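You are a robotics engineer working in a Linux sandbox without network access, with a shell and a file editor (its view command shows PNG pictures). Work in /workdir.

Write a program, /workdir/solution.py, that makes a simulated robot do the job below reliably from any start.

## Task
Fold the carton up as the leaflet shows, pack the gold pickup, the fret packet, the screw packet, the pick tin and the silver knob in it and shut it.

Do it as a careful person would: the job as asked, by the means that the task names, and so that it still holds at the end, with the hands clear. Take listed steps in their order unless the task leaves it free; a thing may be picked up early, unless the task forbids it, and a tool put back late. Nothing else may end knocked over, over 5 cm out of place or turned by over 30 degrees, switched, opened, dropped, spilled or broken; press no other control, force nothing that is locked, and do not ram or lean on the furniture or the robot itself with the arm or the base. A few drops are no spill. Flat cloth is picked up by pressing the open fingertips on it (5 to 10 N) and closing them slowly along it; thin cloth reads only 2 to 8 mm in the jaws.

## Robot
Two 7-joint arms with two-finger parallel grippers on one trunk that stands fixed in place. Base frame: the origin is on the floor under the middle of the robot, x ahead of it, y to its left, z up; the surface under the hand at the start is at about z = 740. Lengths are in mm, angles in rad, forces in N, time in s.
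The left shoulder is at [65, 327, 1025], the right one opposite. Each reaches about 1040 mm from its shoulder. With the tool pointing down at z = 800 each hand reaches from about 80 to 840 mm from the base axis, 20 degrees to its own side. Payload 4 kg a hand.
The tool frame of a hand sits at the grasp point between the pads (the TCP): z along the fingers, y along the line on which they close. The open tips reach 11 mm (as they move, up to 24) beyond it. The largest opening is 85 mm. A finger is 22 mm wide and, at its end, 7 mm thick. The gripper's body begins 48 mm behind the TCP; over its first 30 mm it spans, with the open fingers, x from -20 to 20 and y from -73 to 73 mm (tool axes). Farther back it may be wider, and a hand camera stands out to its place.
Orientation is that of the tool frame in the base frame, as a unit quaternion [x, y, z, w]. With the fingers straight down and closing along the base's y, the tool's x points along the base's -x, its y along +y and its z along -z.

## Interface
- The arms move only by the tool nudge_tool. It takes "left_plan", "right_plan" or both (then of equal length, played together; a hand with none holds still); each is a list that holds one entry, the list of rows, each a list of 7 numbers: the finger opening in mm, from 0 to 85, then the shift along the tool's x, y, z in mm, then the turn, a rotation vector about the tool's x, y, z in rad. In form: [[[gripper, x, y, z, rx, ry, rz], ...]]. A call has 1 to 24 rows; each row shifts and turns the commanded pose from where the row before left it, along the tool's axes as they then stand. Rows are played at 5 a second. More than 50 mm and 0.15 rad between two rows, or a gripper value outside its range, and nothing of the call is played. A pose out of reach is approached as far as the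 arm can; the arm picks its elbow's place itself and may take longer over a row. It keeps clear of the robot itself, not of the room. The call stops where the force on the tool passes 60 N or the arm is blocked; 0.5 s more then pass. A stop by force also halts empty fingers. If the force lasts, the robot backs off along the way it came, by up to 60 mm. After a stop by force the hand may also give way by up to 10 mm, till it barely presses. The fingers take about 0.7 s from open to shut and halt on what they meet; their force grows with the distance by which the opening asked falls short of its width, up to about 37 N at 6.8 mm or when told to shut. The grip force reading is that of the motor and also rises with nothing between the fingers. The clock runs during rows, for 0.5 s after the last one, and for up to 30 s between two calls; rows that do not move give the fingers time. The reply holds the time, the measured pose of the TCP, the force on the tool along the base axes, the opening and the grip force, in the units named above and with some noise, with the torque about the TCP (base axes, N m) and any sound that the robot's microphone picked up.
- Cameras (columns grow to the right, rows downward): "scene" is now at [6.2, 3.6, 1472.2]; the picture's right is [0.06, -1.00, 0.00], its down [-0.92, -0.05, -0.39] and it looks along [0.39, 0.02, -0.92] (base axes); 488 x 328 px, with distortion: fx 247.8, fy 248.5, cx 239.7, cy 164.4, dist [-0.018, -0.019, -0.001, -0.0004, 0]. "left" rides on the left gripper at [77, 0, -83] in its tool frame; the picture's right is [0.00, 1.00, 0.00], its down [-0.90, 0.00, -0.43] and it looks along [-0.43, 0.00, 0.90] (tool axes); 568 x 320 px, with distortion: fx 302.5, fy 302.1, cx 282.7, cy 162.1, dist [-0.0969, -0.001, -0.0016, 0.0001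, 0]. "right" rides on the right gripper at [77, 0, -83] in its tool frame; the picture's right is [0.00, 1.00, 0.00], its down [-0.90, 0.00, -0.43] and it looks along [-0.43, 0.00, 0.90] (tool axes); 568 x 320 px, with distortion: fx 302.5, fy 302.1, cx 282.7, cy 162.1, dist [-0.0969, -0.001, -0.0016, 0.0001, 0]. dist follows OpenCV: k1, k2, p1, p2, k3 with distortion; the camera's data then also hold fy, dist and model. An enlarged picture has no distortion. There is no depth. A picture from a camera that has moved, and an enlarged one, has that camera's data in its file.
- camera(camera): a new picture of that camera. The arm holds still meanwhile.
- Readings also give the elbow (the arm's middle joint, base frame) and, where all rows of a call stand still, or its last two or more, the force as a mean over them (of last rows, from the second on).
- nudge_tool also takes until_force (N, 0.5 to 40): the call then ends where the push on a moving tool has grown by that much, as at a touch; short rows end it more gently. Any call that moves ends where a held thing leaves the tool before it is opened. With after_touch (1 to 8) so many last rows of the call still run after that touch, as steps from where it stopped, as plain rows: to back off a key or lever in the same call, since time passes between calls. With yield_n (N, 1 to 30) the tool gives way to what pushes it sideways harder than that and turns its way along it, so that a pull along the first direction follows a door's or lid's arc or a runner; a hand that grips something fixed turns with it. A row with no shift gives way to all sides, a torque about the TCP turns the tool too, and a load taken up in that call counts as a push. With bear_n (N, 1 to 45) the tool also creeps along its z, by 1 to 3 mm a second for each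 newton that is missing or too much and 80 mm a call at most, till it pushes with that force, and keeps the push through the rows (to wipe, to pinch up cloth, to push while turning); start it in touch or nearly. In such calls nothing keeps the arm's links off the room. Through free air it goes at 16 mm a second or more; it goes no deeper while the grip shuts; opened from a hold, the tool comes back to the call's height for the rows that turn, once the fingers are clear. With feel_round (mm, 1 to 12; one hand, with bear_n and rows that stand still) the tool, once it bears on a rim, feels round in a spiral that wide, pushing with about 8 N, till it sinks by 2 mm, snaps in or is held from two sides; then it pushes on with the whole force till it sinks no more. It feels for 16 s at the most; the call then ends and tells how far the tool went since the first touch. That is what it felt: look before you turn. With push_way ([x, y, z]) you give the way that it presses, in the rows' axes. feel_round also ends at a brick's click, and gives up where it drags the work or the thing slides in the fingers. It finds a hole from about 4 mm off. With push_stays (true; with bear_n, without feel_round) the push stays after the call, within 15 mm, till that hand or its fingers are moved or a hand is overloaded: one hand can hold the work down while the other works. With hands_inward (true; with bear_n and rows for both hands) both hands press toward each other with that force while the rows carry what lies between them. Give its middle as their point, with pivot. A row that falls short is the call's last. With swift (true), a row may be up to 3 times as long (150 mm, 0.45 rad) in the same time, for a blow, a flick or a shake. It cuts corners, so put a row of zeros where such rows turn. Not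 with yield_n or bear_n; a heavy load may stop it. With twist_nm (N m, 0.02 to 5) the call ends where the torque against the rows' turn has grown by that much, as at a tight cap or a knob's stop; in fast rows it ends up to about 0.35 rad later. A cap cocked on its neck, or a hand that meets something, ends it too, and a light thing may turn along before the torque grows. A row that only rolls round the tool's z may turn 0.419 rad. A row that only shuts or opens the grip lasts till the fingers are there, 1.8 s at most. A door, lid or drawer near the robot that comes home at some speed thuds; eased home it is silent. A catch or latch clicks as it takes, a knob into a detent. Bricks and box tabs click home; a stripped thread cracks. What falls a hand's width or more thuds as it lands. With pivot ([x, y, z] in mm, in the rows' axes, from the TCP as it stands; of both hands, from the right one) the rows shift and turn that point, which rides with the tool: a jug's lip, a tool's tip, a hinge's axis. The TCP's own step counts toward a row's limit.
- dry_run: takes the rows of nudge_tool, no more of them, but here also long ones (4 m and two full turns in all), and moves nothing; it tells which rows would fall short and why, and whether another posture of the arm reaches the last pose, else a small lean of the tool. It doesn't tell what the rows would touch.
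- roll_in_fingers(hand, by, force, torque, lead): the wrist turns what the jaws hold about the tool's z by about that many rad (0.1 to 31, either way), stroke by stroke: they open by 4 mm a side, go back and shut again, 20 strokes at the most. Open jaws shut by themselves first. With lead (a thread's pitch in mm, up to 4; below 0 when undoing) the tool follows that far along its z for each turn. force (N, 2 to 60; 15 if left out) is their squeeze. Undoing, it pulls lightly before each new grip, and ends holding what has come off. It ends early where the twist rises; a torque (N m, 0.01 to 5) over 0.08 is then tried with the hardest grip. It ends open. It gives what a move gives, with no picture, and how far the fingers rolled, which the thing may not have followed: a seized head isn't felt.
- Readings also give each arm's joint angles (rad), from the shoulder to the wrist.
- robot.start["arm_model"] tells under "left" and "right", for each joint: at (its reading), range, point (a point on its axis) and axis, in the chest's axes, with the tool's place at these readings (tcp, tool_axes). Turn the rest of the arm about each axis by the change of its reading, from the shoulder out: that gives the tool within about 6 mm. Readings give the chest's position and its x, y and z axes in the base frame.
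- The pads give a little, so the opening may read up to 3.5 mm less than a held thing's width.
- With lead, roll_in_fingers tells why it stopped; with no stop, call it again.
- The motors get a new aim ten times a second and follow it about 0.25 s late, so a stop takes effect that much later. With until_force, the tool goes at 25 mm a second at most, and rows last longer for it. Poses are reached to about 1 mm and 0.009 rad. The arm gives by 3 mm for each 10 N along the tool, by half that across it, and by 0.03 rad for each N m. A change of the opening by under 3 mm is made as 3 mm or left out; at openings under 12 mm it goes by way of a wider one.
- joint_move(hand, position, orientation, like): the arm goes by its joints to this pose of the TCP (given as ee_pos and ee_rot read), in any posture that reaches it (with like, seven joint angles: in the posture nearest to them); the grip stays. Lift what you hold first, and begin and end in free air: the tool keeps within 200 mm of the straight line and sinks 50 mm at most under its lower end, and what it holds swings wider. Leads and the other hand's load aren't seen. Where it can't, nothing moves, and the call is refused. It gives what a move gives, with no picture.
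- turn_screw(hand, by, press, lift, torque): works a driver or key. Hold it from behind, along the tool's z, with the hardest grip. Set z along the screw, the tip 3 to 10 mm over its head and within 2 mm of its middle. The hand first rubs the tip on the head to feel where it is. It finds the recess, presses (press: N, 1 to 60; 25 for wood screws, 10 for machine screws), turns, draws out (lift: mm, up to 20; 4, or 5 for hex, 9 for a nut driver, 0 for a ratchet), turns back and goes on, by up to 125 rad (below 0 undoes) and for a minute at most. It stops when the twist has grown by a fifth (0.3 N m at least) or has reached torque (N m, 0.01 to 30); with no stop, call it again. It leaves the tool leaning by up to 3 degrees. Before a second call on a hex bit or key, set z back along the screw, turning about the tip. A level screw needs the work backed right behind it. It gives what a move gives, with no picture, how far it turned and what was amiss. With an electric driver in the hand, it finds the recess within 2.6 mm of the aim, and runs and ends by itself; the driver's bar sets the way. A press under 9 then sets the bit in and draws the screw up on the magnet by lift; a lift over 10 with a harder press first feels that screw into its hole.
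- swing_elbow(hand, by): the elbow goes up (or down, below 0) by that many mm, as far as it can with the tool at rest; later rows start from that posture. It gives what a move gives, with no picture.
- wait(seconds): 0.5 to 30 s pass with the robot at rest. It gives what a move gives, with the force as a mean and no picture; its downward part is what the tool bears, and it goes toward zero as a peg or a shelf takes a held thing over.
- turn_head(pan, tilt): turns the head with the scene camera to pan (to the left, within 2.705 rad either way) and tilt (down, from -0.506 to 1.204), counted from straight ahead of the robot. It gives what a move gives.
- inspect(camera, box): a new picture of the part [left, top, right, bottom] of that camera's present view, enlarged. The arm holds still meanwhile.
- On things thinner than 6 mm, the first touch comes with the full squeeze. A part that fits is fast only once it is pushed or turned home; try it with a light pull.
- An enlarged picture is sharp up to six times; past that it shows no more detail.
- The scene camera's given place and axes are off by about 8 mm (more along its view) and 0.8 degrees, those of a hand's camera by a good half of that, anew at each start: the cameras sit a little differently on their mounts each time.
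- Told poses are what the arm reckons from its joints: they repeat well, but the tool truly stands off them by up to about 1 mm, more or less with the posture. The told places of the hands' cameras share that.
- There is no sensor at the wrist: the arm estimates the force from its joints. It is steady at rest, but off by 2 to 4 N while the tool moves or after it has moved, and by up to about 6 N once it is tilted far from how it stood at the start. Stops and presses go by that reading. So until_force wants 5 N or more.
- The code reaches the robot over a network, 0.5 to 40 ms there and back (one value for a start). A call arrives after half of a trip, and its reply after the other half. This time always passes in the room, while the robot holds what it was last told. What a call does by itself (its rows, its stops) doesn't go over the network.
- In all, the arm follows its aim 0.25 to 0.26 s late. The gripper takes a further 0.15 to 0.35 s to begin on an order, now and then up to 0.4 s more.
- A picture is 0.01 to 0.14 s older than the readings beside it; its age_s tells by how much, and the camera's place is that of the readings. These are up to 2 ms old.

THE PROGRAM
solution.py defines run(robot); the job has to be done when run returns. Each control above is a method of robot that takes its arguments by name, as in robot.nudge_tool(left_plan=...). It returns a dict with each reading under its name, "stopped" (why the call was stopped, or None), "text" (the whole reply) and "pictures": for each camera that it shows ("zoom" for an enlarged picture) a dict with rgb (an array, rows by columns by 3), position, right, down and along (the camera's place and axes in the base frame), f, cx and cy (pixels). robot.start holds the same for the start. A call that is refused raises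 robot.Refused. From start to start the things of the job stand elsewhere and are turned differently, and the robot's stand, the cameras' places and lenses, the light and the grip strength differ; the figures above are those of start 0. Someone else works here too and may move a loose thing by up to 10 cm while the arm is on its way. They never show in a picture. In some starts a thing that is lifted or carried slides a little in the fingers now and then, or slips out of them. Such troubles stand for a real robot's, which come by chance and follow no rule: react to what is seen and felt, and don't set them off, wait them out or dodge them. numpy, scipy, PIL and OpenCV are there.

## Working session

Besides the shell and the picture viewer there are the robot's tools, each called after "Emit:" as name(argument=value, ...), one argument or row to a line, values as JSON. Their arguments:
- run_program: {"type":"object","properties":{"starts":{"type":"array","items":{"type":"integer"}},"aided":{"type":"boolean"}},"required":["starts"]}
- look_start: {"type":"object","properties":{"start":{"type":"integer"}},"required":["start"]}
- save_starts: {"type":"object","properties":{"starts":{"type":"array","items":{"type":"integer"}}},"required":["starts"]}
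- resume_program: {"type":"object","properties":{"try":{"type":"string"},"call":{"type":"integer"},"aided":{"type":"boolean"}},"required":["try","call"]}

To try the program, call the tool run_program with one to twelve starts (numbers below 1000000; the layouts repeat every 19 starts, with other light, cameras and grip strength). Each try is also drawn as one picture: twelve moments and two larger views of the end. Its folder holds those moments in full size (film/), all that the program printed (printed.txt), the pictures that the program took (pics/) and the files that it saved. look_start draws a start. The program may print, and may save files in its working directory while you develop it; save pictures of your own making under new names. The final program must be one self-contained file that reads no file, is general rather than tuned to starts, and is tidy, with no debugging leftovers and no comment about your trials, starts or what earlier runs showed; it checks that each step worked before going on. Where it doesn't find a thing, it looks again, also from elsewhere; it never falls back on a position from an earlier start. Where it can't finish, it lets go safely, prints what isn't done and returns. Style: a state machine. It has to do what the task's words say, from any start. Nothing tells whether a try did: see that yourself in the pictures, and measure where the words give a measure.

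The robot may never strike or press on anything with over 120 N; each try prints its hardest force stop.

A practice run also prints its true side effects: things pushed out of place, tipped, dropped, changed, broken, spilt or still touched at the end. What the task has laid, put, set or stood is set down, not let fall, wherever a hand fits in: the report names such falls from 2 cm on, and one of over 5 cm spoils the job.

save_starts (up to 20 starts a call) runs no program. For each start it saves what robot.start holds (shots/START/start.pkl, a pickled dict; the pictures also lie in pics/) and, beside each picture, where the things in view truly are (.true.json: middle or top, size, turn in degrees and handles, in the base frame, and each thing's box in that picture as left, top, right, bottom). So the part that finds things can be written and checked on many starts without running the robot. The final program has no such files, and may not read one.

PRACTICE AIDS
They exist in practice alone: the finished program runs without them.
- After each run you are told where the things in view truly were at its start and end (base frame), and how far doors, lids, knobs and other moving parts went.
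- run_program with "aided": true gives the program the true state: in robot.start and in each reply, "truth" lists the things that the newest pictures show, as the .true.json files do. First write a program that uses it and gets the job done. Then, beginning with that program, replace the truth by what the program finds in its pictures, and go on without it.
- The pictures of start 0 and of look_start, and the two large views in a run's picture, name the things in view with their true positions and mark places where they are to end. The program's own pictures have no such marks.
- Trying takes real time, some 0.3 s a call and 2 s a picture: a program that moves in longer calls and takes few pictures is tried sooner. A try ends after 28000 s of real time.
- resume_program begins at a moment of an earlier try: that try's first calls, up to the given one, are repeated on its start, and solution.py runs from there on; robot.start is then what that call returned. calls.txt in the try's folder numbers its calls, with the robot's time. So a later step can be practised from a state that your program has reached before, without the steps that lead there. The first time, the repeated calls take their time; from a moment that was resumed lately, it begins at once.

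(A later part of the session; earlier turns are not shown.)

Emit:
run_program(
  starts=[11],
  aided=true,
)

```text
start 11: the program ran to its end; ended at 1 s after 2 calls; force stops 0; side effects: none; picture: runs/002_start11/film.png
truly, at the start (base frame, mm): carton middle [431.0, 157.0, 741.0], turned -57.0 degrees; gold pickup middle [485.0, -199.0, 751.0], turned 147.0 degrees; carton inside top [433.0, 158.0, 743.0], turned -57.0 degrees; fret packet middle [347.0, -183.0, 749.0], turned -162.0 degrees; screw packet middle [368.0, -115.0, 750.0], turned -85.0 degrees; pick tin middle [469.0, -96.0, 748.0], turned 103.0 degrees; silver knob middle [494.0, -30.0, 750.0], turned -160.0 degrees; carton back wall middle [509.0, 208.0, 741.0], turned to -0.0 degrees (shut 90.0, open 0.0); carton lid middle [583.0, 255.0, 741.0], turned to -0.0 degrees (shut 90.0, open 0.0); carton left back ear middle [441.0, 312.0, 741.0], turned to 0.0 degrees (shut 90.0, open 0.0); carton left lid wing middle [523.0, 353.0, 741.0], turned to 0.0 degrees (shut 90.0, open 0.0); carton left side middle [364.0, 263.0, 741.0], turned to 0.0 degrees (shut 90.0, open 0.0); carton right back ear middle [576.0, 102.0, 741.0], turned to 0.0 degrees (shut 90.0, open 0.0); carton right lid wing middle [647.0, 160.0, 741.0], turned to 0.0 degrees (shut 90.0, open 0.0); carton lid flap middle [653.0, 300.0, 741.0], turned to 0.0 degrees (shut 90.0, open 0.0); carton right side middle [499.0, 52.0, 741.0], turned to 0.0 degrees (shut 90.0, open 0.0)
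truly, at the end (base frame, mm): carton middle [431.0, 157.0, 741.0], turned -57.0 degrees; gold pickup middle [485.0, -199.0, 751.0], turned 147.0 degrees; carton inside top [433.0, 158.0, 743.0], turned -57.0 degrees; fret packet middle [347.0, -183.0, 749.0], turned -162.0 degrees; screw packet middle [368.0, -115.0, 750.0], turned -85.0 degrees; pick tin middle [469.0, -96.0, 748.0], turned 103.0 degrees; silver knob middle [494.0, -30.0, 750.0], turned -160.0 degrees; carton back wall middle [509.0, 208.0, 741.0], turned to -0.0 degrees (shut 90.0, open 0.0); carton lid middle [583.0, 255.0, 741.0], turned to -0.0 degrees (shut 90.0, open 0.0); carton left back ear middle [441.0, 312.0, 741.0], turned to 0.0 degrees (shut 90.0, open 0.0); carton left lid wing middle [523.0, 353.0, 741.0], turned to 0.0 degrees (shut 90.0, open 0.0); carton left side middle [364.0, 263.0, 741.0], turned to 0.0 degrees (shut 90.0, open 0.0); carton right back ear middle [576.0, 102.0, 741.0], turned to 0.0 degrees (shut 90.0, open 0.0); carton right lid wing middle [647.0, 160.0, 741.0], turned to 0.0 degrees (shut 90.0, open 0.0); carton lid flap middle [653.0, 300.0, 741.0], turned to 0.0 degrees (shut 90.0, open 0.0); carton right side middle [499.0, 52.0, 741.0], turned to 0.0 degrees (shut 90.0, open 0.0)
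truly, parts that move: carton back wall turns from 90 (shut) to 0 (open) degrees: -0 at the start, -0 to -0 on the way, -0 at the end; carton lid turns from 90 (shut) to 0 (open) degrees: -0 at the start, -0 to -0 on the way, -0 at the end; carton left back ear turns from 90 (shut) to 0 (open) degrees: 0 at the start, 0 to 0 on the way, 0 at the end; carton left lid wing turns from 90 (shut) to 0 (open) degrees: 0 at the start, 0 to 0 on the way, 0 at the end; carton left side turns from 90 (shut) to 0 (open) degrees: 0 at the start, 0 to 0 on the way, 0 at the end; carton right back ear turns from 90 (shut) to 0 (open) degrees: 0 at the start, 0 to 0 on the way, 0 at the end; carton right lid wing turns from 90 (shut) to 0 (open) degrees: 0 at the start, 0 to 0 on the way, 0 at the end; carton lid flap turns from 90 (shut) to 0 (open) degrees: 0 at the start, 0 to 0 on the way, 0 at the end
': 147.0, 'tilt': 0, 'foot_top_z': [740.0, 763.0]}
{'name': 'carton inside', 'top': [433.0, 158.0, 743.0], 'size': [176.0, 101.0], 'yaw': -57.0}
{'name': 'fret packet', 'centre': [347.0, -183.0, 749.0], 'size': [70.0, 30.0, 18.0], 'yaw': -162.0, 'tilt': 0, 'foot_top_z': [740.0, 758.0]}
{'name': 'screw packet', 'centre': [368.0, -115.0, 750.0], 'size': [50.0, 36.0, 20.0], 'yaw': -85.0, 'tilt': 0, 'foot_top_z': [740.0, 760.0]}
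{'name': 'pick tin', 'centre': [469.0, -96.0, 748.0], 'size': [44.0, 44.0, 17.0], 'yaw': 103.0, 'tilt': 0, 'foot_top_z': [740.0, 757.0]}
{'name': 'silver knob', 'centre': [494.0, -30.0, 750.0], 'size': [19.0, 19.0, 20.0], 'yaw': -160.0, 'tilt': 0, 'foot_top_z': [740.0, 760.0]}
{'name': 'carton back wall', 'centre': [509.0, 208.0, 741.0], 'moves': 'turns', 'axis': [0.54, -0.84, 0.0], 'pivot': [489.0, 195.0, 741.0], 'now': -0.0, 'shut_open': [90.0, 0.0]}
{'name': 'carton lid', 'centre': [583.0, 255.0, 741.0], 'moves': 'turns', 'axis': [0.54, -0.84, 0.0], 'pivot': [529.0, 220.0, 741.0], 'now': -0.0, 'shut_open': [90.0, 0.0]}
{'name': 'carton left back ear', 'centre': [441.0, 312.0, 741.0], 'handles': [[463.0, 315.0, 741.0]], 'moves': 'turns', 'axis': [0.54, -0.84, 0.0], 'pivot': [419.0, 299.0, 741.0], 'now': 0.0, 'shut_open': [90.0, 0.0]}
{'name': 'carton left lid wing', 'centre': [523.0, 353.0, 741.0], 'handles': [[525.0, 370.0, 741.0]], 'moves': 'turns', 'axis': [0.84, 0.54, 0.0], 'pivot': [530.0, 337.0, 741.0], 'now': 0.0, 'shut_open': [90.0, 0.0]}
{'name': 'carton left side', 'centre': [364.0, 263.0, 741.0], 'moves': 'turns', 'axis': [0.84, 0.54, 0.0], 'pivot': [376.0, 243.0, 741.0], 'now': 0.0, 'shut_open': [90.0, 0.0]}
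{'name': 'carton right back ear', 'centre': [576.0, 102.0, 741.0], 'handles': [[591.0, 117.0, 741.0]], 'moves': 'turns', 'axis': [0.54, -0.84, 0.0], 'pivot': [555.0, 87.0, 741.0], 'now': 0.0, 'shut_open': [90.0, 0.0]}
{'name': 'carton right lid wing', 'centre': [647.0, 160.0, 741.0], 'handles': [[664.0, 155.0, 741.0]], 'moves': 'turns', 'axis': [-0.84, -0.54, 0.0], 'pivot': [635.0, 173.0, 741.0], 'now': 0.0, 'shut_open': [90.0, 0.0]}
{'name': 'carton lid flap', 'centre': [653.0, 300.0, 741.0], 'handles': [[663.0, 306.0, 741.0]], 'moves': 'turns', 'axis': [0.54, -0.84, 0.0], 'pivot': [637.0, 289.0, 741.0], 'now': 0.0, 'shut_open': [90.0, 0.0]}
{'name': 'carton right side', 'centre': [499.0, 52.0, 741.0], 'moves': 'turns', 'axis': [-0.84, -0.54, 0.0], 'pivot': [486.0, 72.0, 741.0], 'now': 0.0, 'shut_open': [90.0, 0.0]}
```

```bash
cd /workdir; ls -R runs; cat runs/*/calls.txt; head -c 2500 runs/002_start11/printed.txt
```

```text
runs:
002_start11

runs/002_start11:
calls.txt
film
film.png
pics
printed.txt
solution.py

runs/002_start11/film:
00_0s.png
01_0s.png
02_0s.png
03_1s.png
04_1s.png
05_1s.png
06_1s.png
07_1s.png
08_1s.png
09_1s.png
10_1s.png
11_1s.png

runs/002_start11/pics:
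000_left.json
000_left.png
000_right.json
000_right.png
000_scene.json
000_scene.png
002_scene.json
002_scene.png
1 1.3 s turn_head
2 1.3 s camera
taken
{'name': 'carton', 'centre': [431.0, 157.0, 741.0], 'size': [203.0, 138.0, 3.0], 'yaw': -57.0, 'tilt': 0, 'foot_top_z': [740.0, 743.0]}
{'name': 'gold pickup', 'centre': [485.0, -199.0, 751.0], 'size': [37.0, 69.0, 23.0], 'yaw': 147.0, 'tilt': 0, 'foot_top_z': [740.0, 763.0]}
{'name': 'carton inside', 'top': [433.0, 158.0, 743.0], 'size': [176.0, 101.0], 'yaw': -57.0}
{'name': 'fret packet', 'centre': [347.0, -183.0, 749.0], 'size': [70.0, 30.0, 18.0], 'yaw': -162.0, 'tilt': 0, 'foot_top_z': [740.0, 758.0]}
{'name': 'screw packet', 'centre': [368.0, -115.0, 750.0], 'size': [50.0, 36.0, 20.0], 'yaw': -85.0, 'tilt': 0, 'foot_top_z': [740.0, 760.0]}
{'name': 'pick tin', 'centre': [469.0, -96.0, 748.0], 'size': [44.0, 44.0, 17.0], 'yaw': 103.0, 'tilt': 0, 'foot_top_z': [740.0, 757.0]}
{'name': 'silver knob', 'centre': [494.0, -30.0, 750.0], 'size': [19.0, 19.0, 20.0], 'yaw': -160.0, 'tilt': 0, 'foot_top_z': [740.0, 760.0]}
{'name': 'carton back wall', 'centre': [509.0, 208.0, 741.0], 'moves': 'turns', 'axis': [0.54, -0.84, 0.0], 'pivot': [489.0, 195.0, 741.0], 'now': -0.0, 'shut_open': [90.0, 0.0]}
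{'name': 'carton lid', 'centre': [583.0, 255.0, 741.0], 'moves': 'turns', 'axis': [0.54, -0.84, 0.0], 'pivot': [529.0, 220.0, 741.0], 'now': -0.0, 'shut_open': [90.0, 0.0]}
{'name': 'carton left back ear', 'centre': [441.0, 312.0, 741.0], 'handles': [[463.0, 315.0, 741.0]], 'moves': 'turns', 'axis': [0.54, -0.84, 0.0], 'pivot': [419.0, 299.0, 741.0], 'now': 0.0, 'shut_open': [90.0, 0.0]}
{'name': 'carton left lid wing', 'centre': [523.0, 353.0, 741.0], 'handles': [[525.0, 370.0, 741.0]], 'moves': 'turns', 'axis': [0.84, 0.54, 0.0], 'pivot': [530.0, 337.0, 741.0], 'now': 0.0, 'shut_open': [90.0, 0.0]}
{'name': 'carton left side', 'centre': [364.0, 263.0, 741.0], 'moves': 'turns', 'axis': [0.84, 0.54, 0.0], 'pivot': [376.0, 243.0, 741.0], 'now': 0.0, 'shut_open': [90.0, 0.0]}
{'name': 'carton right back ear', 'centre': [576.0, 102.0, 741.0], 'handles': [[591.0, 117.0, 741.0]], 'moves': 'turns', 'axis': [0.54, -0.84, 0.0], 'pivot': [555.0, 87.0, 741.0], 'now': 0.0, 'shut_open': [90.0, 0.0]}
{'name': 'carton right lid wing', 'centre': [647.0, 160.0, 741.0], 'handles': [[664.0, 155.0, 741.0]], 'moves': 'turns', 'axis': [-0.84, -0.54, 0.0], 'pivot': [635.0, 173.0, 741.0], 'now': 0.0, 'shut_open': [90.0, 0.0]}
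{'name': 'carton lid flap', 'centre': [653.0, 300.0, 741.0], 'handles': [[663.0, 306.0, 741.0]], 'moves': 'turns', 'axis': [0.54, -0.84, 0.0], 'pivot': [637.0,
```

View /workdir/runs/002_start11/film.png

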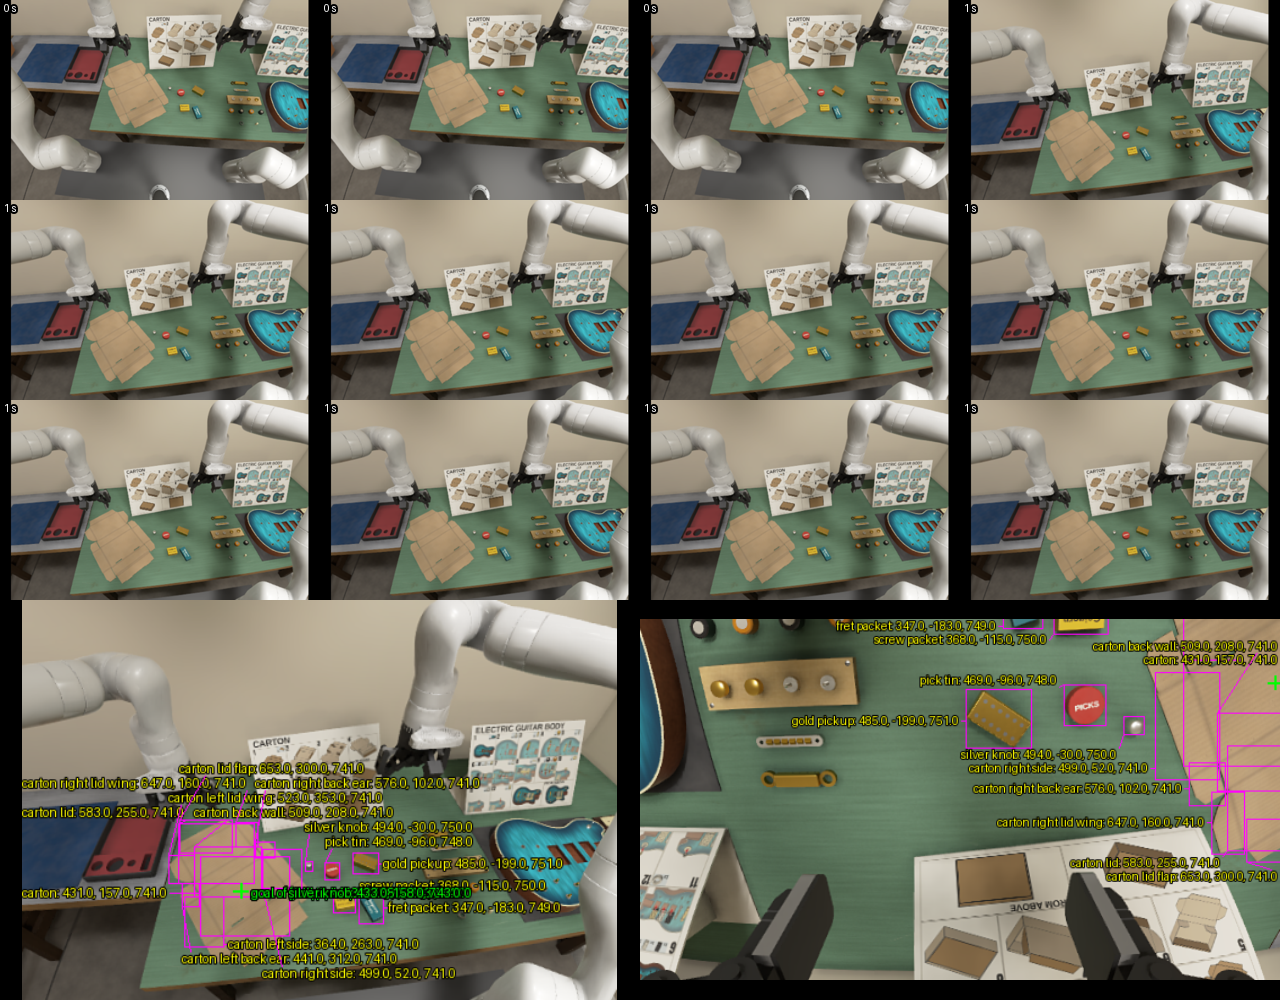

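```bash
cd /workdir; cat > solution.py <<'E'
import numpy as np
from PIL import Image
def run(robot):
    r = robot.turn_head(pan=-0.1, tilt=0.8)
    r = robot.inspect(camera="scene", box=[180,100,295,190])
    print(r["text"]); print({k:(v if k!='rgb' else v.shape) for k,v in r["pictures"]["zoom"].items()})
    for b in ([182,105,242,145],[232,102,292,142],[185,130,245,170],[232,125,292,165],[195,150,290,190]):
        r = robot.inspect(camera="scene", box=b)
    r = robot.inspect(camera="scene", box=[110,175,250,295])
E
```

```text
(no output)
```

Emit:
run_program(
  starts=[11],
)

```text
start 11: the program ran to its end; ended at 2 s after 8 calls; force stops 0; side effects: none; picture: runs/003_start11/film.png
truly, at the start (base frame, mm): carton middle [431.0, 157.0, 741.0], turned -57.0 degrees; gold pickup middle [485.0, -199.0, 751.0], turned 147.0 degrees; carton inside top [433.0, 158.0, 743.0], turned -57.0 degrees; fret packet middle [347.0, -183.0, 749.0], turned -162.0 degrees; screw packet middle [368.0, -115.0, 750.0], turned -85.0 degrees; pick tin middle [469.0, -96.0, 748.0], turned 103.0 degrees; silver knob middle [494.0, -30.0, 750.0], turned -160.0 degrees; carton back wall middle [509.0, 208.0, 741.0], turned to -0.0 degrees (shut 90.0, open 0.0); carton lid middle [583.0, 255.0, 741.0], turned to -0.0 degrees (shut 90.0, open 0.0); carton left back ear middle [441.0, 312.0, 741.0], turned to 0.0 degrees (shut 90.0, open 0.0); carton left lid wing middle [523.0, 353.0, 741.0], turned to 0.0 degrees (shut 90.0, open 0.0); carton left side middle [364.0, 263.0, 741.0], turned to 0.0 degrees (shut 90.0, open 0.0); carton right back ear middle [576.0, 102.0, 741.0], turned to 0.0 degrees (shut 90.0, open 0.0); carton right lid wing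 middle [647.0, 160.0, 741.0], turned to 0.0 degrees (shut 90.0, open 0.0); carton lid flap middle [653.0, 300.0, 741.0], turned to 0.0 degrees (shut 90.0, open 0.0); carton right side middle [499.0, 52.0, 741.0], turned to 0.0 degrees (shut 90.0, open 0.0)
truly, at the end (base frame, mm): carton middle [431.0, 157.0, 741.0], turned -57.0 degrees; gold pickup middle [485.0, -199.0, 751.0], turned 147.0 degrees; carton inside top [433.0, 158.0, 743.0], turned -57.0 degrees; fret packet middle [347.0, -183.0, 749.0], turned -162.0 degrees; screw packet middle [368.0, -115.0, 750.0], turned -85.0 degrees; pick tin middle [469.0, -96.0, 748.0], turned 103.0 degrees; silver knob middle [494.0, -30.0, 750.0], turned -160.0 degrees; carton back wall middle [509.0, 208.0, 741.0], turned to -0.0 degrees (shut 90.0, open 0.0); carton lid middle [583.0, 255.0, 741.0], turned to -0.0 degrees (shut 90.0, open 0.0); carton left back ear middle [441.0, 312.0, 741.0], turned to 0.0 degrees (shut 90.0, open 0.0); carton left lid wing middle [523.0, 353.0, 741.0], turned to 0.0 degrees (shut 90.0, open 0.0); carton left side middle [364.0, 263.0, 741.0], turned to 0.0 degrees (shut 90.0, open 0.0); carton right back ear middle [576.0, 102.0, 741.0], turned to 0.0 degrees (shut 90.0, open 0.0); carton right lid wing middle [647.0, 160.0, 741.0], turned to 0.0 degrees (shut 90.0, open 0.0); carton lid flap middle [653.0, 300.0, 741.0], turned to 0.0 degrees (shut 90.0, open 0.0); carton right side middle [499.0, 52.0, 741.0], turned to 0.0 degrees (shut 90.0, open 0.0)
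truly, parts that move: carton back wall turns from 90 (shut) to 0 (open) degrees: -0 at the start, -0 to -0 on the way, -0 at the end; carton lid turns from 90 (shut) to 0 (open) degrees: -0 at the start, -0 to -0 on the way, -0 at the end; carton left back ear turns from 90 (shut) to 0 (open) degrees: 0 at the start, 0 to 0 on the way, 0 at the end; carton left lid wing turns from 90 (shut) to 0 (open) degrees: 0 at the start, 0 to 0 on the way, 0 at the end; carton left side turns from 90 (shut) to 0 (open) degrees: 0 at the start, 0 to 0 on the way, 0 at the end; carton right back ear turns from 90 (shut) to 0 (open) degrees: 0 at the start, 0 to 0 on the way, 0 at the end; carton right lid wing turns from 90 (shut) to 0 (open) degrees: 0 at the start, 0 to 0 on the way, 0 at the end; carton lid flap turns from 90 (shut) to 0 (open) degrees: 0 at the start, 0 to 0 on the way, 0 at the end
3.64 times; it has an f, cx and cy of its own
{'position': array([  31.5,   -8.7, 1500. ]), 'right': array([-0.0994, -0.995 ,  0.    ]), 'down': array([-0.7144,  0.0714, -0.6961]), 'along': array([ 0.6927, -0.0692, -0.7179]), 'f': 869.7, 'cx': 251.8, 'cy': 234.3, 'age_s': 0.036, 'rgb': (327, 488, 3)}
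```

```bash
cd /workdir; ls runs/003_start11/pics; python3 - <<'E'
from PIL import Image
import glob
fs=sorted(glob.glob('runs/003_start11/pics/*zoom.png'))
ims=[Image.open(f) for f in fs]
print([i.size for i in ims])
W=Image.new('RGB',(488*3,330*2))
for i,im in enumerate(ims[:6]): W.paste(im,(i%3*488,i//3*330))
W.save('tmp/a.png')
ims[0].resize((488*3,327*3),Image.LANCZOS).save('tmp/b.png')
E
```

```text
000_left.json
000_left.png
000_right.json
000_right.png
000_scene.json
000_scene.png
002_zoom.json
002_zoom.png
003_zoom.json
003_zoom.png
004_zoom.json
004_zoom.png
005_zoom.json
005_zoom.png
006_zoom.json
006_zoom.png
007_zoom.json
007_zoom.png
008_zoom.json
008_zoom.png
[(488, 327), (488, 327), (488, 327), (488, 327), (488, 327), (488, 327), (488, 327)]
```

View /workdir/tmp/a.png

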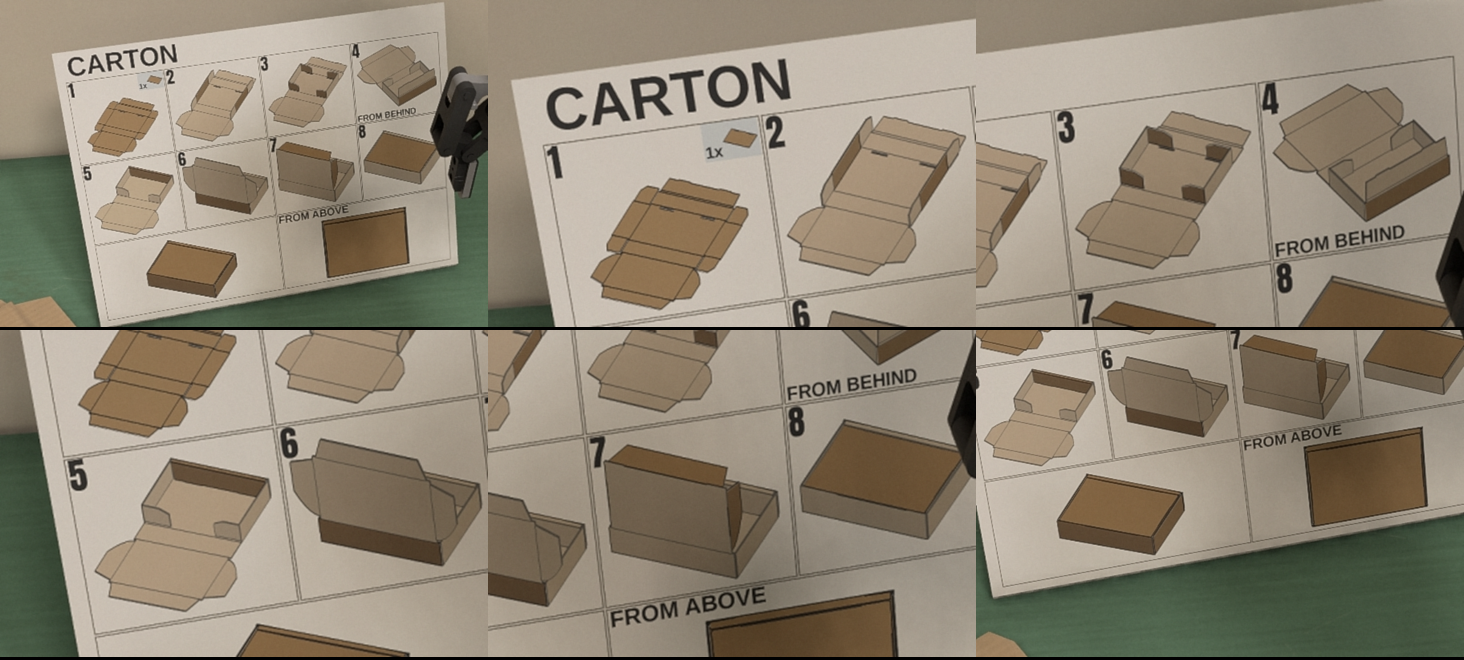

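```bash
cd /workdir; python3 - <<'E'
import json,glob,numpy as np
from collections import defaultdict
D=defaultdict(lambda: defaultdict(list))
for i in range(19):
    th={}
    for f in glob.glob(f'/workdir/shots/{i}/pics/*.true.json'):
        for t in json.load(open(f))['things']: th[t['name']]=t
    c=np.array(th['carton']['centre']); a=np.radians(th['carton']['yaw'])
    R=np.array([[np.cos(a),-np.sin(a),0],[np.sin(a),np.cos(a),0],[0,0,1]])
    for n,t in th.items():
        if n.startswith('carton'):
            for k in ('centre','pivot','top'):
                if k in t: D[n][k].append(R.T@(np.array(t[k])-c))
            if 'handles' in t: D[n]['handle'].append(R.T@(np.array(t['handles'][0])-c))
            if 'axis' in t: D[n]['axis'].append(R.T@np.array(t['axis']))
            if 'shut_open' in t: D[n]['so'].append(t['shut_open'])
            if 'now' in t: D[n]['now'].append([t['now']])
for n in sorted(D):
    print(n,len(D[n]['centre']),{k:np.round(np.mean(v,0),1).tolist() for k,v in D[n].items() if len(v)})
E
```

```text
carton 19 {'centre': [0.0, 0.0, 0.0]}
carton back wall 16 {'centre': [-0.1, 92.7, -0.1], 'pivot': [-0.0, 69.1, -0.1], 'axis': [1.0, 0.0, 0.0], 'so': [90.0, 0.0], 'now': [0.0]}
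carton front wall 13 {'centre': [0.0, -92.8, 0.0], 'pivot': [-0.1, -69.2, 0.0], 'axis': [-1.0, 0.0, 0.0], 'so': [90.0, 0.0], 'now': [0.0]}
carton inner wall 9 {'centre': [-0.2, -146.0, -0.1], 'pivot': [-0.1, -123.0, 0.0], 'handle': [-0.1, -161.4, -0.1], 'axis': [-1.0, -0.0, 0.0], 'so': [90.0, 0.0], 'now': [0.0]}
carton inside 0 {'top': [-0.0, 1.6, 1.9]}
carton left back ear 13 {'centre': [-125.0, 92.3, 0.0], 'pivot': [-125.7, 65.9, 0.0], 'handle': [-115.4, 112.3, 0.0], 'axis': [1.0, 0.0, 0.0], 'so': [90.0, 0.0], 'now': [0.0]}
carton left front ear 7 {'centre': [-124.9, -95.2, 0.0], 'pivot': [-125.7, -65.8, 0.0], 'handle': [-115.5, -118.1, 0.0], 'axis': [-1.0, -0.0, 0.0], 'so': [90.0, 0.0], 'now': [0.0]}
carton left lid wing 8 {'centre': [-114.6, 183.2, 0.0], 'pivot': [-97.2, 180.4, 0.0], 'handle': [-128.0, 194.1, 0.0], 'axis': [-0.0, 1.0, 0.0], 'so': [90.0, 0.0], 'now': [0.0]}
carton left side 14 {'centre': [-125.2, 0.0, 0.0], 'pivot': [-101.5, 0.2, 0.0], 'axis': [-0.0, 1.0, 0.0], 'so': [90.0, 0.0], 'now': [0.0]}
carton lid 11 {'centre': [0.0, 180.3, 0.0], 'pivot': [-0.0, 116.1, 0.0], 'axis': [1.0, 0.0, 0.0], 'so': [90.0, 0.0], 'now': [0.0]}
carton lid flap 7 {'centre': [-0.3, 263.4, 0.0], 'pivot': [-0.2, 244.3, 0.0], 'handle': [-0.0, 275.3, 0.0], 'axis': [1.0, 0.0, 0.0], 'so': [90.0, 0.0], 'now': [0.0]}
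carton right back ear 8 {'centre': [125.0, 91.6, 0.0], 'pivot': [125.9, 65.4, 0.0], 'handle': [121.1, 111.8, 0.0], 'axis': [1.0, -0.0, 0.0], 'so': [90.0, 0.0], 'now': [0.0]}
carton right front ear 6 {'centre': [125.0, -94.8, 0.0], 'pivot': [125.7, -65.9, 0.0], 'handle': [120.7, -117.7, 0.0], 'axis': [-1.0, -0.0, 0.0], 'so': [90.0, 0.0], 'now': [0.0]}
carton right lid wing 7 {'centre': [114.9, 182.6, 0.0], 'pivot': [97.2, 180.2, 0.0], 'handle': [128.3, 193.7, 0.0], 'axis': [-0.0, -1.0, 0.0], 'so': [90.0, 0.0], 'now': [0.0]}
carton right side 8 {'centre': [125.0, -0.2, 0.0], 'pivot': [101.4, -0.2, 0.0], 'axis': [-0.0, -1.0, 0.0], 'so': [90.0, 0.0], 'now': [0.0]}
carton wall top 10 {'centre': [-0.0, -119.7, 0.0], 'pivot': [0.0, -116.1, 0.0], 'axis': [-1.0, 0.0, 0.0], 'so': [90.0, 0.0], 'now': [0.0]}
```

View /workdir/runs/003_start11/pics/008_zoom.png

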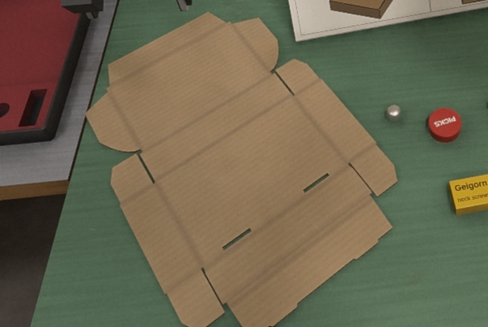

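```bash
cd /workdir; mkdir -p dev; cat > dev/lib0.py <<'E'
import time
import numpy as np, cv2
from scipy.spatial.transform import Rotation as Rot
np.set_printoptions(precision=1, suppress=True, linewidth=200)
HANDS = ("left", "right")
def unit(v):
    v = np.asarray(v, float); return v / np.linalg.norm(v)
def rz(a): return Rot.from_euler("z", a, degrees=True).as_matrix()
def rot(axis, deg): return Rot.from_rotvec(unit(axis) * np.radians(deg)).as_matrix()
def frame(z, x):
    z = unit(z); x = np.asarray(x, float); x = unit(x - z * (x @ z))
    return np.column_stack([x, np.cross(z, x), z])
def reach(g):
    """tip's distance beyond the TCP at opening g"""
    return 11.0 + np.sqrt(57.15**2 - (g / 2 - 5.0 + 0.0)**2) - np.sqrt(57.15**2 - 37.5**2)
class Rig:
    def __init__(s, robot):
        s.robot = robot; s.r = robot.start
        s.cmd = {h: s.meas(h) for h in HANDS}
        s.g = {h: float(np.clip(s.r[h + "_gripper_width"], 0, 85)) for h in HANDS}
        s.truth = {}
        s.note(s.r)
        s.n = 0
    def note(s, r):
        for t in r.get("truth", []) or []: s.truth[t["name"]] = t
    def meas(s, h):
        return np.array(s.r[h + "_ee_pos"], float), Rot.from_quat(s.r[h + "_ee_rot"]).as_matrix()
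    def force(s, h): return np.array(s.r[h + "_ft_force"], float)
    def sync(s, h): s.cmd[h] = s.meas(h)
    def call(s, name, **kw):
        r = getattr(s.robot, name)(**kw); s.n += 1
        if "left_ee_pos" in r: s.r = r
        s.note(r); return r
    def go(s, left=None, right=None, step=40.0, turn=0.13, **kw):
        """each of left/right: list of (p, R, g) waypoints, same count"""
        ways = {h: w for h, w in (("left", left), ("right", right)) if w}
        n = max(len(w) for w in ways.values())
        rows = {h: [] for h in ways}; poses = {h: [] for h in ways}
        cur = {h: s.cmd[h] for h in ways}
        for i in range(n):
            tg = {h: w[min(i, len(w) - 1)] for h, w in ways.items()}
            k = 1
            for h in ways:
                k = max(k, int(np.ceil(np.linalg.norm(tg[h][0] - cur[h][0]) / step - 1e-6)),
                        int(np.ceil(Rot.from_matrix(cur[h][1].T @ tg[h][1]).magnitude() / turn - 1e-6)))
            for h in ways:
                p0, R0 = cur[h]; p1, R1, g = tg[h]
                rv = Rot.from_matrix(R0.T @ R1).as_rotvec() / k
                p, R = p0, R0
                for j in range(1, k + 1):
                    q = p0 + (p1 - p0) * j / k
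                    rows[h].append([float(g), *map(float, R.T @ (q - p)), *map(float, rv)])
                    p, R = q, R @ Rot.from_rotvec(rv).as_matrix()
                    poses[h].append((p, R))
                cur[h] = (p, R)
        tot = len(next(iter(rows.values())))
        for a in range(0, tot, 24):
            r = s.call("nudge_tool", **{h + "_plan": [rows[h][a:a + 24]] for h in ways}, **kw)
            for h in ways:
                s.cmd[h] = poses[h][min(a + 24, tot) - 1]; s.g[h] = rows[h][min(a + 24, tot) - 1][0]
            if r["stopped"]:
                print("  STOP", r["stopped"])
                for h in ways: s.sync(h)
                break
        return r
    def angles(s, pics=("scene",)):
        seen = {}
        for c in pics:
            r = s.call("camera", camera=c)
            for t in r.get("truth", []): seen[t["name"]] = t
        ab = lambda n: "".join(w[0] for w in n.split()[1:]).upper()
        c = seen.get("carton", {})
        return " ".join(f"{ab(n)}={t['now']:.0f}" for n, t in sorted(seen.items()) if "now" in t) + f" | {c.get('centre')} {c.get('yaw')} tilt {c.get('tilt')}"
    def zoom(s, P, half=40, cam="scene", pic=None):
        pic = pic or s.call("camera", camera=cam)["pictures"][cam]
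        d = np.asarray(P, float) - pic["position"]
        u = pic["cx"] + pic["f"] * (d @ pic["right"]) / (d @ pic["along"]); v = pic["cy"] + pic["f"] * (d @ pic["down"]) / (d @ pic["along"])
        H, W = pic["rgb"].shape[:2]; hv = half * H / W
        u = np.clip(u, half, W - half); v = np.clip(v, hv, H - hv)
        return s.call("inspect", camera=cam, box=[int(u - half), int(v - hv), int(u + half), int(v + hv)])
class Frame:
    def __init__(s, c, yaw): s.c = np.array([c[0], c[1], 740.0]); s.R = rz(yaw)
    def P(s, *v): return s.c + s.R @ np.array(v, float).ravel()
    def V(s, *v): return s.R @ np.array(v, float).ravel()
    def inv(s, p): return s.R.T @ (np.asarray(p) - s.c)
    def tool(s, tip, z, x, g=0.0, off=(0, 0, 0)):
        R = s.R @ frame(z, x)
        return (s.P(tip) - R @ (np.array([0, 0, reach(g)]) + off), R, g)
E
cat > dev/e1.py <<'E'
def run(robot):
    g = Rig(robot)
    t = g.truth["carton"]; C = Frame(t["centre"], t["yaw"])
    t0 = time.time()
    # camera straight down over several places
    def look(h, at, H):
        R = C.R @ frame([0, -0.43, -0.9], [0, -1, 0])
        return (C.P(at[0], at[1], H) - R @ np.array([77, 0, -83.]), R, 85)
    pr, Rr = g.cmd["right"]
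    r = g.go(right=[(np.array([400, -250, 1050.]), Rr, 0)])
    print(r["text"], list(r["pictures"]), time.time() - t0)
    for at, H in (((0, 60), 520), ((0, -100), 280), ((0, 20), 280), ((0, 170), 280)):
        r = g.go(left=[look("left", at, H)])
        print(list(r["pictures"]), time.time() - t0, g.meas("left")[0] - g.cmd["left"][0])
        g.call("camera", camera="left")
    # touch the table with the right hand
    R = frame([0, 0, -1], [-1, 0, 0])
    for gg in (0, 20, 40, 60, 85):
        g.go(right=[(np.array([330, -170, 790.]), R, gg)])
        r = g.go(right=[(np.array([330, -170, 730.]), R, gg)], step=5, until_force=6)
        print(gg, g.meas("right")[0], g.force("right"), reach(gg), r["right_gripper_width"])
        if gg == 0: print(r["text"])
        r = g.go(right=[g.cmd["right"] + (gg,)] * 3)
        print("  hold", g.meas("right")[0], g.force("right"))
        if gg == 0:
            for k in range(3):
                p, _ = g.cmd["right"]
                g.go(right=[(p - [0, 0, 2], R, gg)] * 3)
                print("  deeper", g.cmd["right"][0], g.meas("right")[0], g.force("right"))
    print(time.time() - t0)
    # side views of the gripper
    for gg in (0, 85):
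        for a in (0, 90):
            Rr = frame([0, 1, 0], rot([0, 1, 0], a) @ np.array([0, 0, 1.]))
            Rr = frame([0, 1, -0.3], [-1, 0, 0] if a else [0, 0, 1])
            g.go(right=[(np.array([330, -120, 1000.]), Rr, gg)])
            g.zoom(g.meas("right")[0] - Rr[:, 2] * 70, 90)
    print(time.time() - t0)
E
cat dev/lib0.py dev/e1.py > solution.py
```

```text
(no output)
```

Emit:
run_program(
  starts=[14],
  aided=true,
)

```text
start 14: the program ran to its end; ended at 48 s after 39 calls; force stops 0; side effects: none; picture: runs/004_start14/film.png
truly, at the start (base frame, mm): carton middle [511.0, 166.0, 741.0], turned -82.0 degrees; gold pickup middle [638.0, -194.0, 751.0], turned -97.0 degrees; carton inside top [512.0, 167.0, 743.0], turned -82.0 degrees; fret packet middle [576.0, -67.0, 749.0], turned 77.0 degrees; screw packet middle [324.0, -63.0, 750.0], turned -50.0 degrees; pick tin middle [418.0, -87.0, 748.0], turned 30.0 degrees; silver knob middle [441.0, -157.0, 750.0], turned 164.0 degrees; carton left side middle [492.0, 290.0, 741.0], turned to 0.0 degrees (shut 90.0, open 0.0); carton front wall middle [419.0, 153.0, 741.0], turned to -0.0 degrees (shut 90.0, open 0.0); carton back wall middle [602.0, 180.0, 741.0], turned to -0.0 degrees (shut 90.0, open 0.0); carton wall top middle [392.0, 149.0, 741.0], turned to -0.0 degrees (shut 90.0, open 0.0); carton left front ear middle [399.0, 276.0, 741.0], turned to -0.0 degrees (shut 90.0, open 0.0); carton left back ear middle [584.0, 303.0, 741.0], turned to 0.0 degrees (shut 90.0, open 0.0); carton inner wall middle [366.0, 145.0, 741.0], turned to 0.0 degrees (shut 90.0, open 0.0); carton right side middle [529.0, 43.0, 741.0], turned to 0.0 degrees (shut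 90.0, open 0.0); carton lid middle [689.0, 193.0, 741.0], turned to -0.0 degrees (shut 90.0, open 0.0)
truly, at the end (base frame, mm): carton middle [511.0, 166.0, 741.0], turned -82.0 degrees; gold pickup middle [638.0, -194.0, 751.0], turned -97.0 degrees; carton inside top [512.0, 167.0, 743.0], turned -82.0 degrees; fret packet middle [576.0, -67.0, 749.0], turned 77.0 degrees; screw packet middle [324.0, -63.0, 750.0], turned -50.0 degrees; pick tin middle [418.0, -87.0, 748.0], turned 30.0 degrees; silver knob middle [441.0, -157.0, 750.0], turned 164.0 degrees; carton lid middle [689.0, 193.0, 741.0], turned to -0.0 degrees (shut 90.0, open 0.0); carton back wall middle [602.0, 180.0, 741.0], turned to -0.0 degrees (shut 90.0, open 0.0); carton lid flap middle [771.0, 205.0, 741.0], turned to 0.0 degrees (shut 90.0, open 0.0); carton left lid wing middle [675.0, 306.0, 741.0], turned to 0.0 degrees (shut 90.0, open 0.0); carton right lid wing middle [708.0, 80.0, 741.0], turned to 0.0 degrees (shut 90.0, open 0.0); carton left back ear middle [584.0, 303.0, 741.0], turned to 0.0 degrees (shut 90.0, open 0.0); carton right back ear middle [620.0, 56.0, 741.0], turned to 0.0 degrees (shut 90.0, open 0.0); carton left side middle [492.0, 290.0, 741.0], turned to 0.0 degrees (shut 90.0, open 0.0); carton right side middle [529.0, 43.0, 741.0], turned to 0.0 degrees (shut 90.0, open 0.0)
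truly, parts that move: carton left side turns from 90 (shut) to 0 (open) degrees: 0 at the start, 0 to 0 on the way, 0 at the end; carton front wall turns from 90 (shut) to 0 (open) degrees: -0 at the start, -0 to -0 on the way, -0 at the end; carton back wall turns from 90 (shut) to 0 (open) degrees: -0 at the start, -0 to -0 on the way, -0 at the end; carton wall top turns from 90 (shut) to 0 (open) degrees: -0 at the start, -0 to -0 on the way, -0 at the end; carton left front ear turns from 90 (shut) to 0 (open) degrees: -0 at the start, -0 to -0 on the way, -0 at the end; carton left back ear turns from 90 (shut) to 0 (open) degrees: 0 at the start, 0 to 0 on the way, 0 at the end; carton inner wall turns from 90 (shut) to 0 (open) degrees: 0 at the start, 0 to 0 on the way, 0 at the end; carton right side turns from 90 (shut) to 0 (open) degrees: 0 at the start, 0 to 0 on the way, 0 at the end
now lies on the row's line, as far along as the tool got
0 [ 329.1 -170.5  764.4] [ 0.1 -0.1  0.3] 24.804618073957784 0.0
t: 12.8
left_ee_pos: [685.7, 197.4, 865.2]
left_ee_rot: [-0.041, 0.989, -0.01, -0.14]
left_ft_force: [-0.8, 0.4, -0.3]
left_torque: [0.03, -0.05, -0.01]
left_gripper_width: 85.1
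left_grip_force: 0.1
left_joint angles: [0.161, 1.368, -0.435, 0.056, 0.342, 1.991, 2.848]
left_elbow: [466.9, 270.2, 1112.0]
right_ee_pos: [329.1, -170.5, 764.4]
right_ee_rot: [0.0, 1.0, 0.001, -0.001]
right_ft_force: [0.1, -0.1, 0.3]
right_torque: [-0.15, 0.05, 0.22]
right_gripper_width: 0.0
right_grip_force: 35.0
right_joint angles: [0.058, 0.696, -0.651, 2.279, 0.995, 0.478, 1.616]
right_elbow: [327.0, -321.1, 1350.1]
right joints allow a turn about the tool's z of: [6.283, -1.745]
chest position: [0.1, -0.1, 1024.8]
chest axes: [[1.0, 0.0, 0.0], [0.0, 1.0, 0.0], [0.0, 0.0, 1.0]]
head pan, tilt: [-0.031, 1.007]
stopped in row 7 (right hand): the force on the tool changed by as much as was asked; the commanded pose now lies on the row's line, as far along as the tool got
  hold [ 329.3 -170.5  764.4] [ 0.3 -0.2  0. ]
  deeper [ 329.1 -170.5  762.4] [ 329.3 -170.4  764.3] [-0.3 -0.8  5.3]
  deeper [ 329.1 -170.5  760.4] [ 329.3 -170.4  764.3] [-0.8 -1.4 11.2]
  deeper [ 329.1 -170.5  758.4] [ 329.3 -170.4  764.3] [-1.2 -2.  17.1]
  STOP stopped in row 7 (right hand): the force on the tool changed by as much as was asked; the commanded pose now lies on the row's line, as far along as the tool got
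20 [ 330.1 -169.5  764.7] [ 1.1 -0.3  0.7] 24.804618073957784 19.9
  hold [ 330.2 -169.4  764.7] [ 0.8  0.1 -0.2]
  STOP stopped in row 7 (right hand): the force on the tool changed by as much as was asked; the commanded pose now lies on the row's line, as far along as the tool got
40 [ 330.4 -170.3  763. ] [-0.4  0.4  0.8] 23.02013429487218 40.0
  hold [ 330.6 -170.3  763.1] [-0.7  0.3  0. ]
  STOP stopped in row 8 (right hand): the force on the tool changed by as much as was asked; the commanded pose now lies on the row's line, as far along as the tool got
60 [ 329.8 -170.   759.4] [ 0.2 -0.1  0.7] 19.26561335446528 59.9
  hold [ 330.  -169.9  759.4] [ 0.2 -0.3  0.4]
  STOP stopped in row 10 (right hand): the force on the tool changed by as much as was asked; the commanded pose now lies on the row's line, as far along as the tool got
85 [ 330.2 -170.1  751.2] [ 0.6 -1.8  1.9] 11.0 85.1
  hold [ 330.4 -169.9  751.3] [ 0.4 -1.3  1.1]
54.5276095867157
80.26632809638977
```

```bash
cd /workdir; d=$(ls -d runs/* | tail -1); cat $d/printed.txt; ls $d/pics/*.png | xargs -n1 basename | tr '\n' ' '
```

```text
t: 1.7
left_ee_pos: [502.8, 206.3, 978.9]
left_ee_rot: [0.0, 1.0, -0.001, 0.0]
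left_ft_force: [-0.3, -0.4, -0.4]
left_torque: [0.04, -0.03, 0.04]
left_gripper_width: 85.1
left_grip_force: 0.2
left_joint angles: [-0.173, 0.508, -0.688, 1.534, 0.333, 1.22, 2.573]
left_elbow: [256.9, 370.9, 1393.9]
right_ee_pos: [399.7, -249.8, 1050.0]
right_ee_rot: [0.0, 1.0, 0.002, 0.002]
right_ft_force: [0.2, -0.4, -0.8]
right_torque: [-0.09, -0.29, 0.06]
right_gripper_width: 0.0
right_grip_force: 34.2
right_joint angles: [-0.777, 0.344, -1.328, 1.707, 0.34, 1.354, 2.531]
right_elbow: [150.1, -433.1, 1423.1]
right joints allow a turn about the tool's z of: [5.934, -1.396]
chest position: [0.1, -0.1, 1024.8]
chest axes: [[1.0, 0.0, 0.0], [0.0, 1.0, 0.0], [0.0, 0.0, 1.0]]
head pan, tilt: [-0.031, 1.007] [] 1.965252161026001
[] 4.265190839767456 [-37.7   9.  -63.1]
[] 8.814713478088379 [  3.4  19.8 -87.2]
[] 12.455820798873901 [  2.6  13.3 -66.8]
[] 16.943918704986572 [-26.9   3.  -46.7]
  STOP stopped in row 7 (right hand): the force on the tool changed by as much as was asked; the commanded pose now lies on the row's line, as far along as the tool got
0 [ 329.1 -170.5  764.4] [ 0.1 -0.1  0.3] 24.804618073957784 0.0
t: 12.8
left_ee_pos: [685.7, 197.4, 865.2]
left_ee_rot: [-0.041, 0.989, -0.01, -0.14]
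left_ft_force: [-0.8, 0.4, -0.3]
left_torque: [0.03, -0.05, -0.01]
left_gripper_width: 85.1
left_grip_force: 0.1
left_joint angles: [0.161, 1.368, -0.435, 0.056, 0.342, 1.991, 2.848]
left_elbow: [466.9, 270.2, 1112.0]
right_ee_pos: [329.1, -170.5, 764.4]
right_ee_rot: [0.0, 1.0, 0.001, -0.001]
right_ft_force: [0.1, -0.1, 0.3]
right_torque: [-0.15, 0.05, 0.22]
right_gripper_width: 0.0
right_grip_force: 35.0
right_joint angles: [0.058, 0.696, -0.651, 2.279, 0.995, 0.478, 1.616]
right_elbow: [327.0, -321.1, 1350.1]
right joints allow a turn about the tool's z of: [6.283, -1.745]
chest position: [0.1, -0.1, 1024.8]
chest axes: [[1.0, 0.0, 0.0], [0.0, 1.0, 0.0], [0.0, 0.0, 1.0]]
head pan, tilt: [-0.031, 1.007]
stopped in row 7 (right hand): the force on the tool changed by as much as was asked; the commanded pose now lies on the row's line, as far along as the tool got
  hold [ 329.3 -170.5  764.4] [ 0.3 -0.2  0. ]
  deeper [ 329.1 -170.5  762.4] [ 329.3 -170.4  764.3] [-0.3 -0.8  5.3]
  deeper [ 329.1 -170.5  760.4] [ 329.3 -170.4  764.3] [-0.8 -1.4 11.2]
  deeper [ 329.1 -170.5  758.4] [ 329.3 -170.4  764.3] [-1.2 -2.  17.1]
  STOP stopped in row 7 (right hand): the force on the tool changed by as much as was asked; the commanded pose now lies on the row's line, as far along as the tool got
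20 [ 330.1 -169.5  764.7] [ 1.1 -0.3  0.7] 24.804618073957784 19.9
  hold [ 330.2 -169.4  764.7] [ 0.8  0.1 -0.2]
  STOP stopped in row 7 (right hand): the force on the tool changed by as much as was asked; the commanded pose now lies on the row's line, as far along as the tool got
40 [ 330.4 -170.3  763. ] [-0.4  0.4  0.8] 23.02013429487218 40.0
  hold [ 330.6 -170.3  763.1] [-0.7  0.3  0. ]
  STOP stopped in row 8 (right hand): the force on the tool changed by as much as was asked; the commanded pose now lies on the row's line, as far along as the tool got
60 [ 329.8 -170.   759.4] [ 0.2 -0.1  0.7] 19.26561335446528 59.9
  hold [ 330.  -169.9  759.4] [ 0.2 -0.3  0.4]
  STOP stopped in row 10 (right hand): the force on the tool changed by as much as was asked; the commanded pose now lies on the row's line, as far along as the tool got
85 [ 330.2 -170.1  751.2] [ 0.6 -1.8  1.9] 11.0 85.1
  hold [ 330.4 -169.9  751.3] [ 0.4 -1.3  1.1]
54.5276095867157
80.26632809638977
000_left.png 000_right.png 000_scene.png 003_left.png 006_left.png 008_left.png 010_left.png 035_scene.png 036_zoom.png 038_scene.png 039_zoom.png 041_scene.png 042_zoom.png 044_scene.png 045_zoom.png 
```

```bash
cd /workdir; cat > dev/mont.py <<'E'
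import sys,glob
from PIL import Image, ImageDraw
def mont(fs,out,cols=3,scale=1.0):
    ims=[Image.open(f).convert('RGB') for f in fs]
    ims=[i.resize((int(i.width*scale),int(i.height*scale)),Image.LANCZOS) if scale!=1 else i for i in ims]
    w=max(i.width for i in ims); h=max(i.height for i in ims)
    W=Image.new('RGB',(w*min(cols,len(ims)),h*((len(ims)+cols-1)//cols)))
    for k,(im,f) in enumerate(zip(ims,fs)):
        ImageDraw.Draw(im).text((3,3),f.split('/')[-1][:-4],fill=(255,255,0))
        W.paste(im,(k%cols*w,k//cols*h))
    W.save(out)
if __name__=='__main__':
    run=sys.argv[1]
    d=sorted(glob.glob('/workdir/runs/*'))[-1] if run=='last' else sorted(glob.glob(f'/workdir/runs/{run}*'))[-1]
    pats=sys.argv[2].split(',')
    fs=sorted(set(f for p in pats for f in glob.glob(f'{d}/pics/{p}.png')))
    cols=int(sys.argv[3]) if len(sys.argv)>3 else 3
    sc=float(sys.argv[4]) if len(sys.argv)>4 else 1
    if len(sys.argv)>5:
        a,b=sys.argv[5].split(':'); fs=fs[int(a) if a else None:int(b) if b else None]
    mont(fs,'/workdir/tmp/m.png',cols,sc); print(d,len(fs))
E
python3 dev/mont.py last '0[01][036]_left,008_left,*zoom' 3
```

```text
/workdir/runs/004_start14 9
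```

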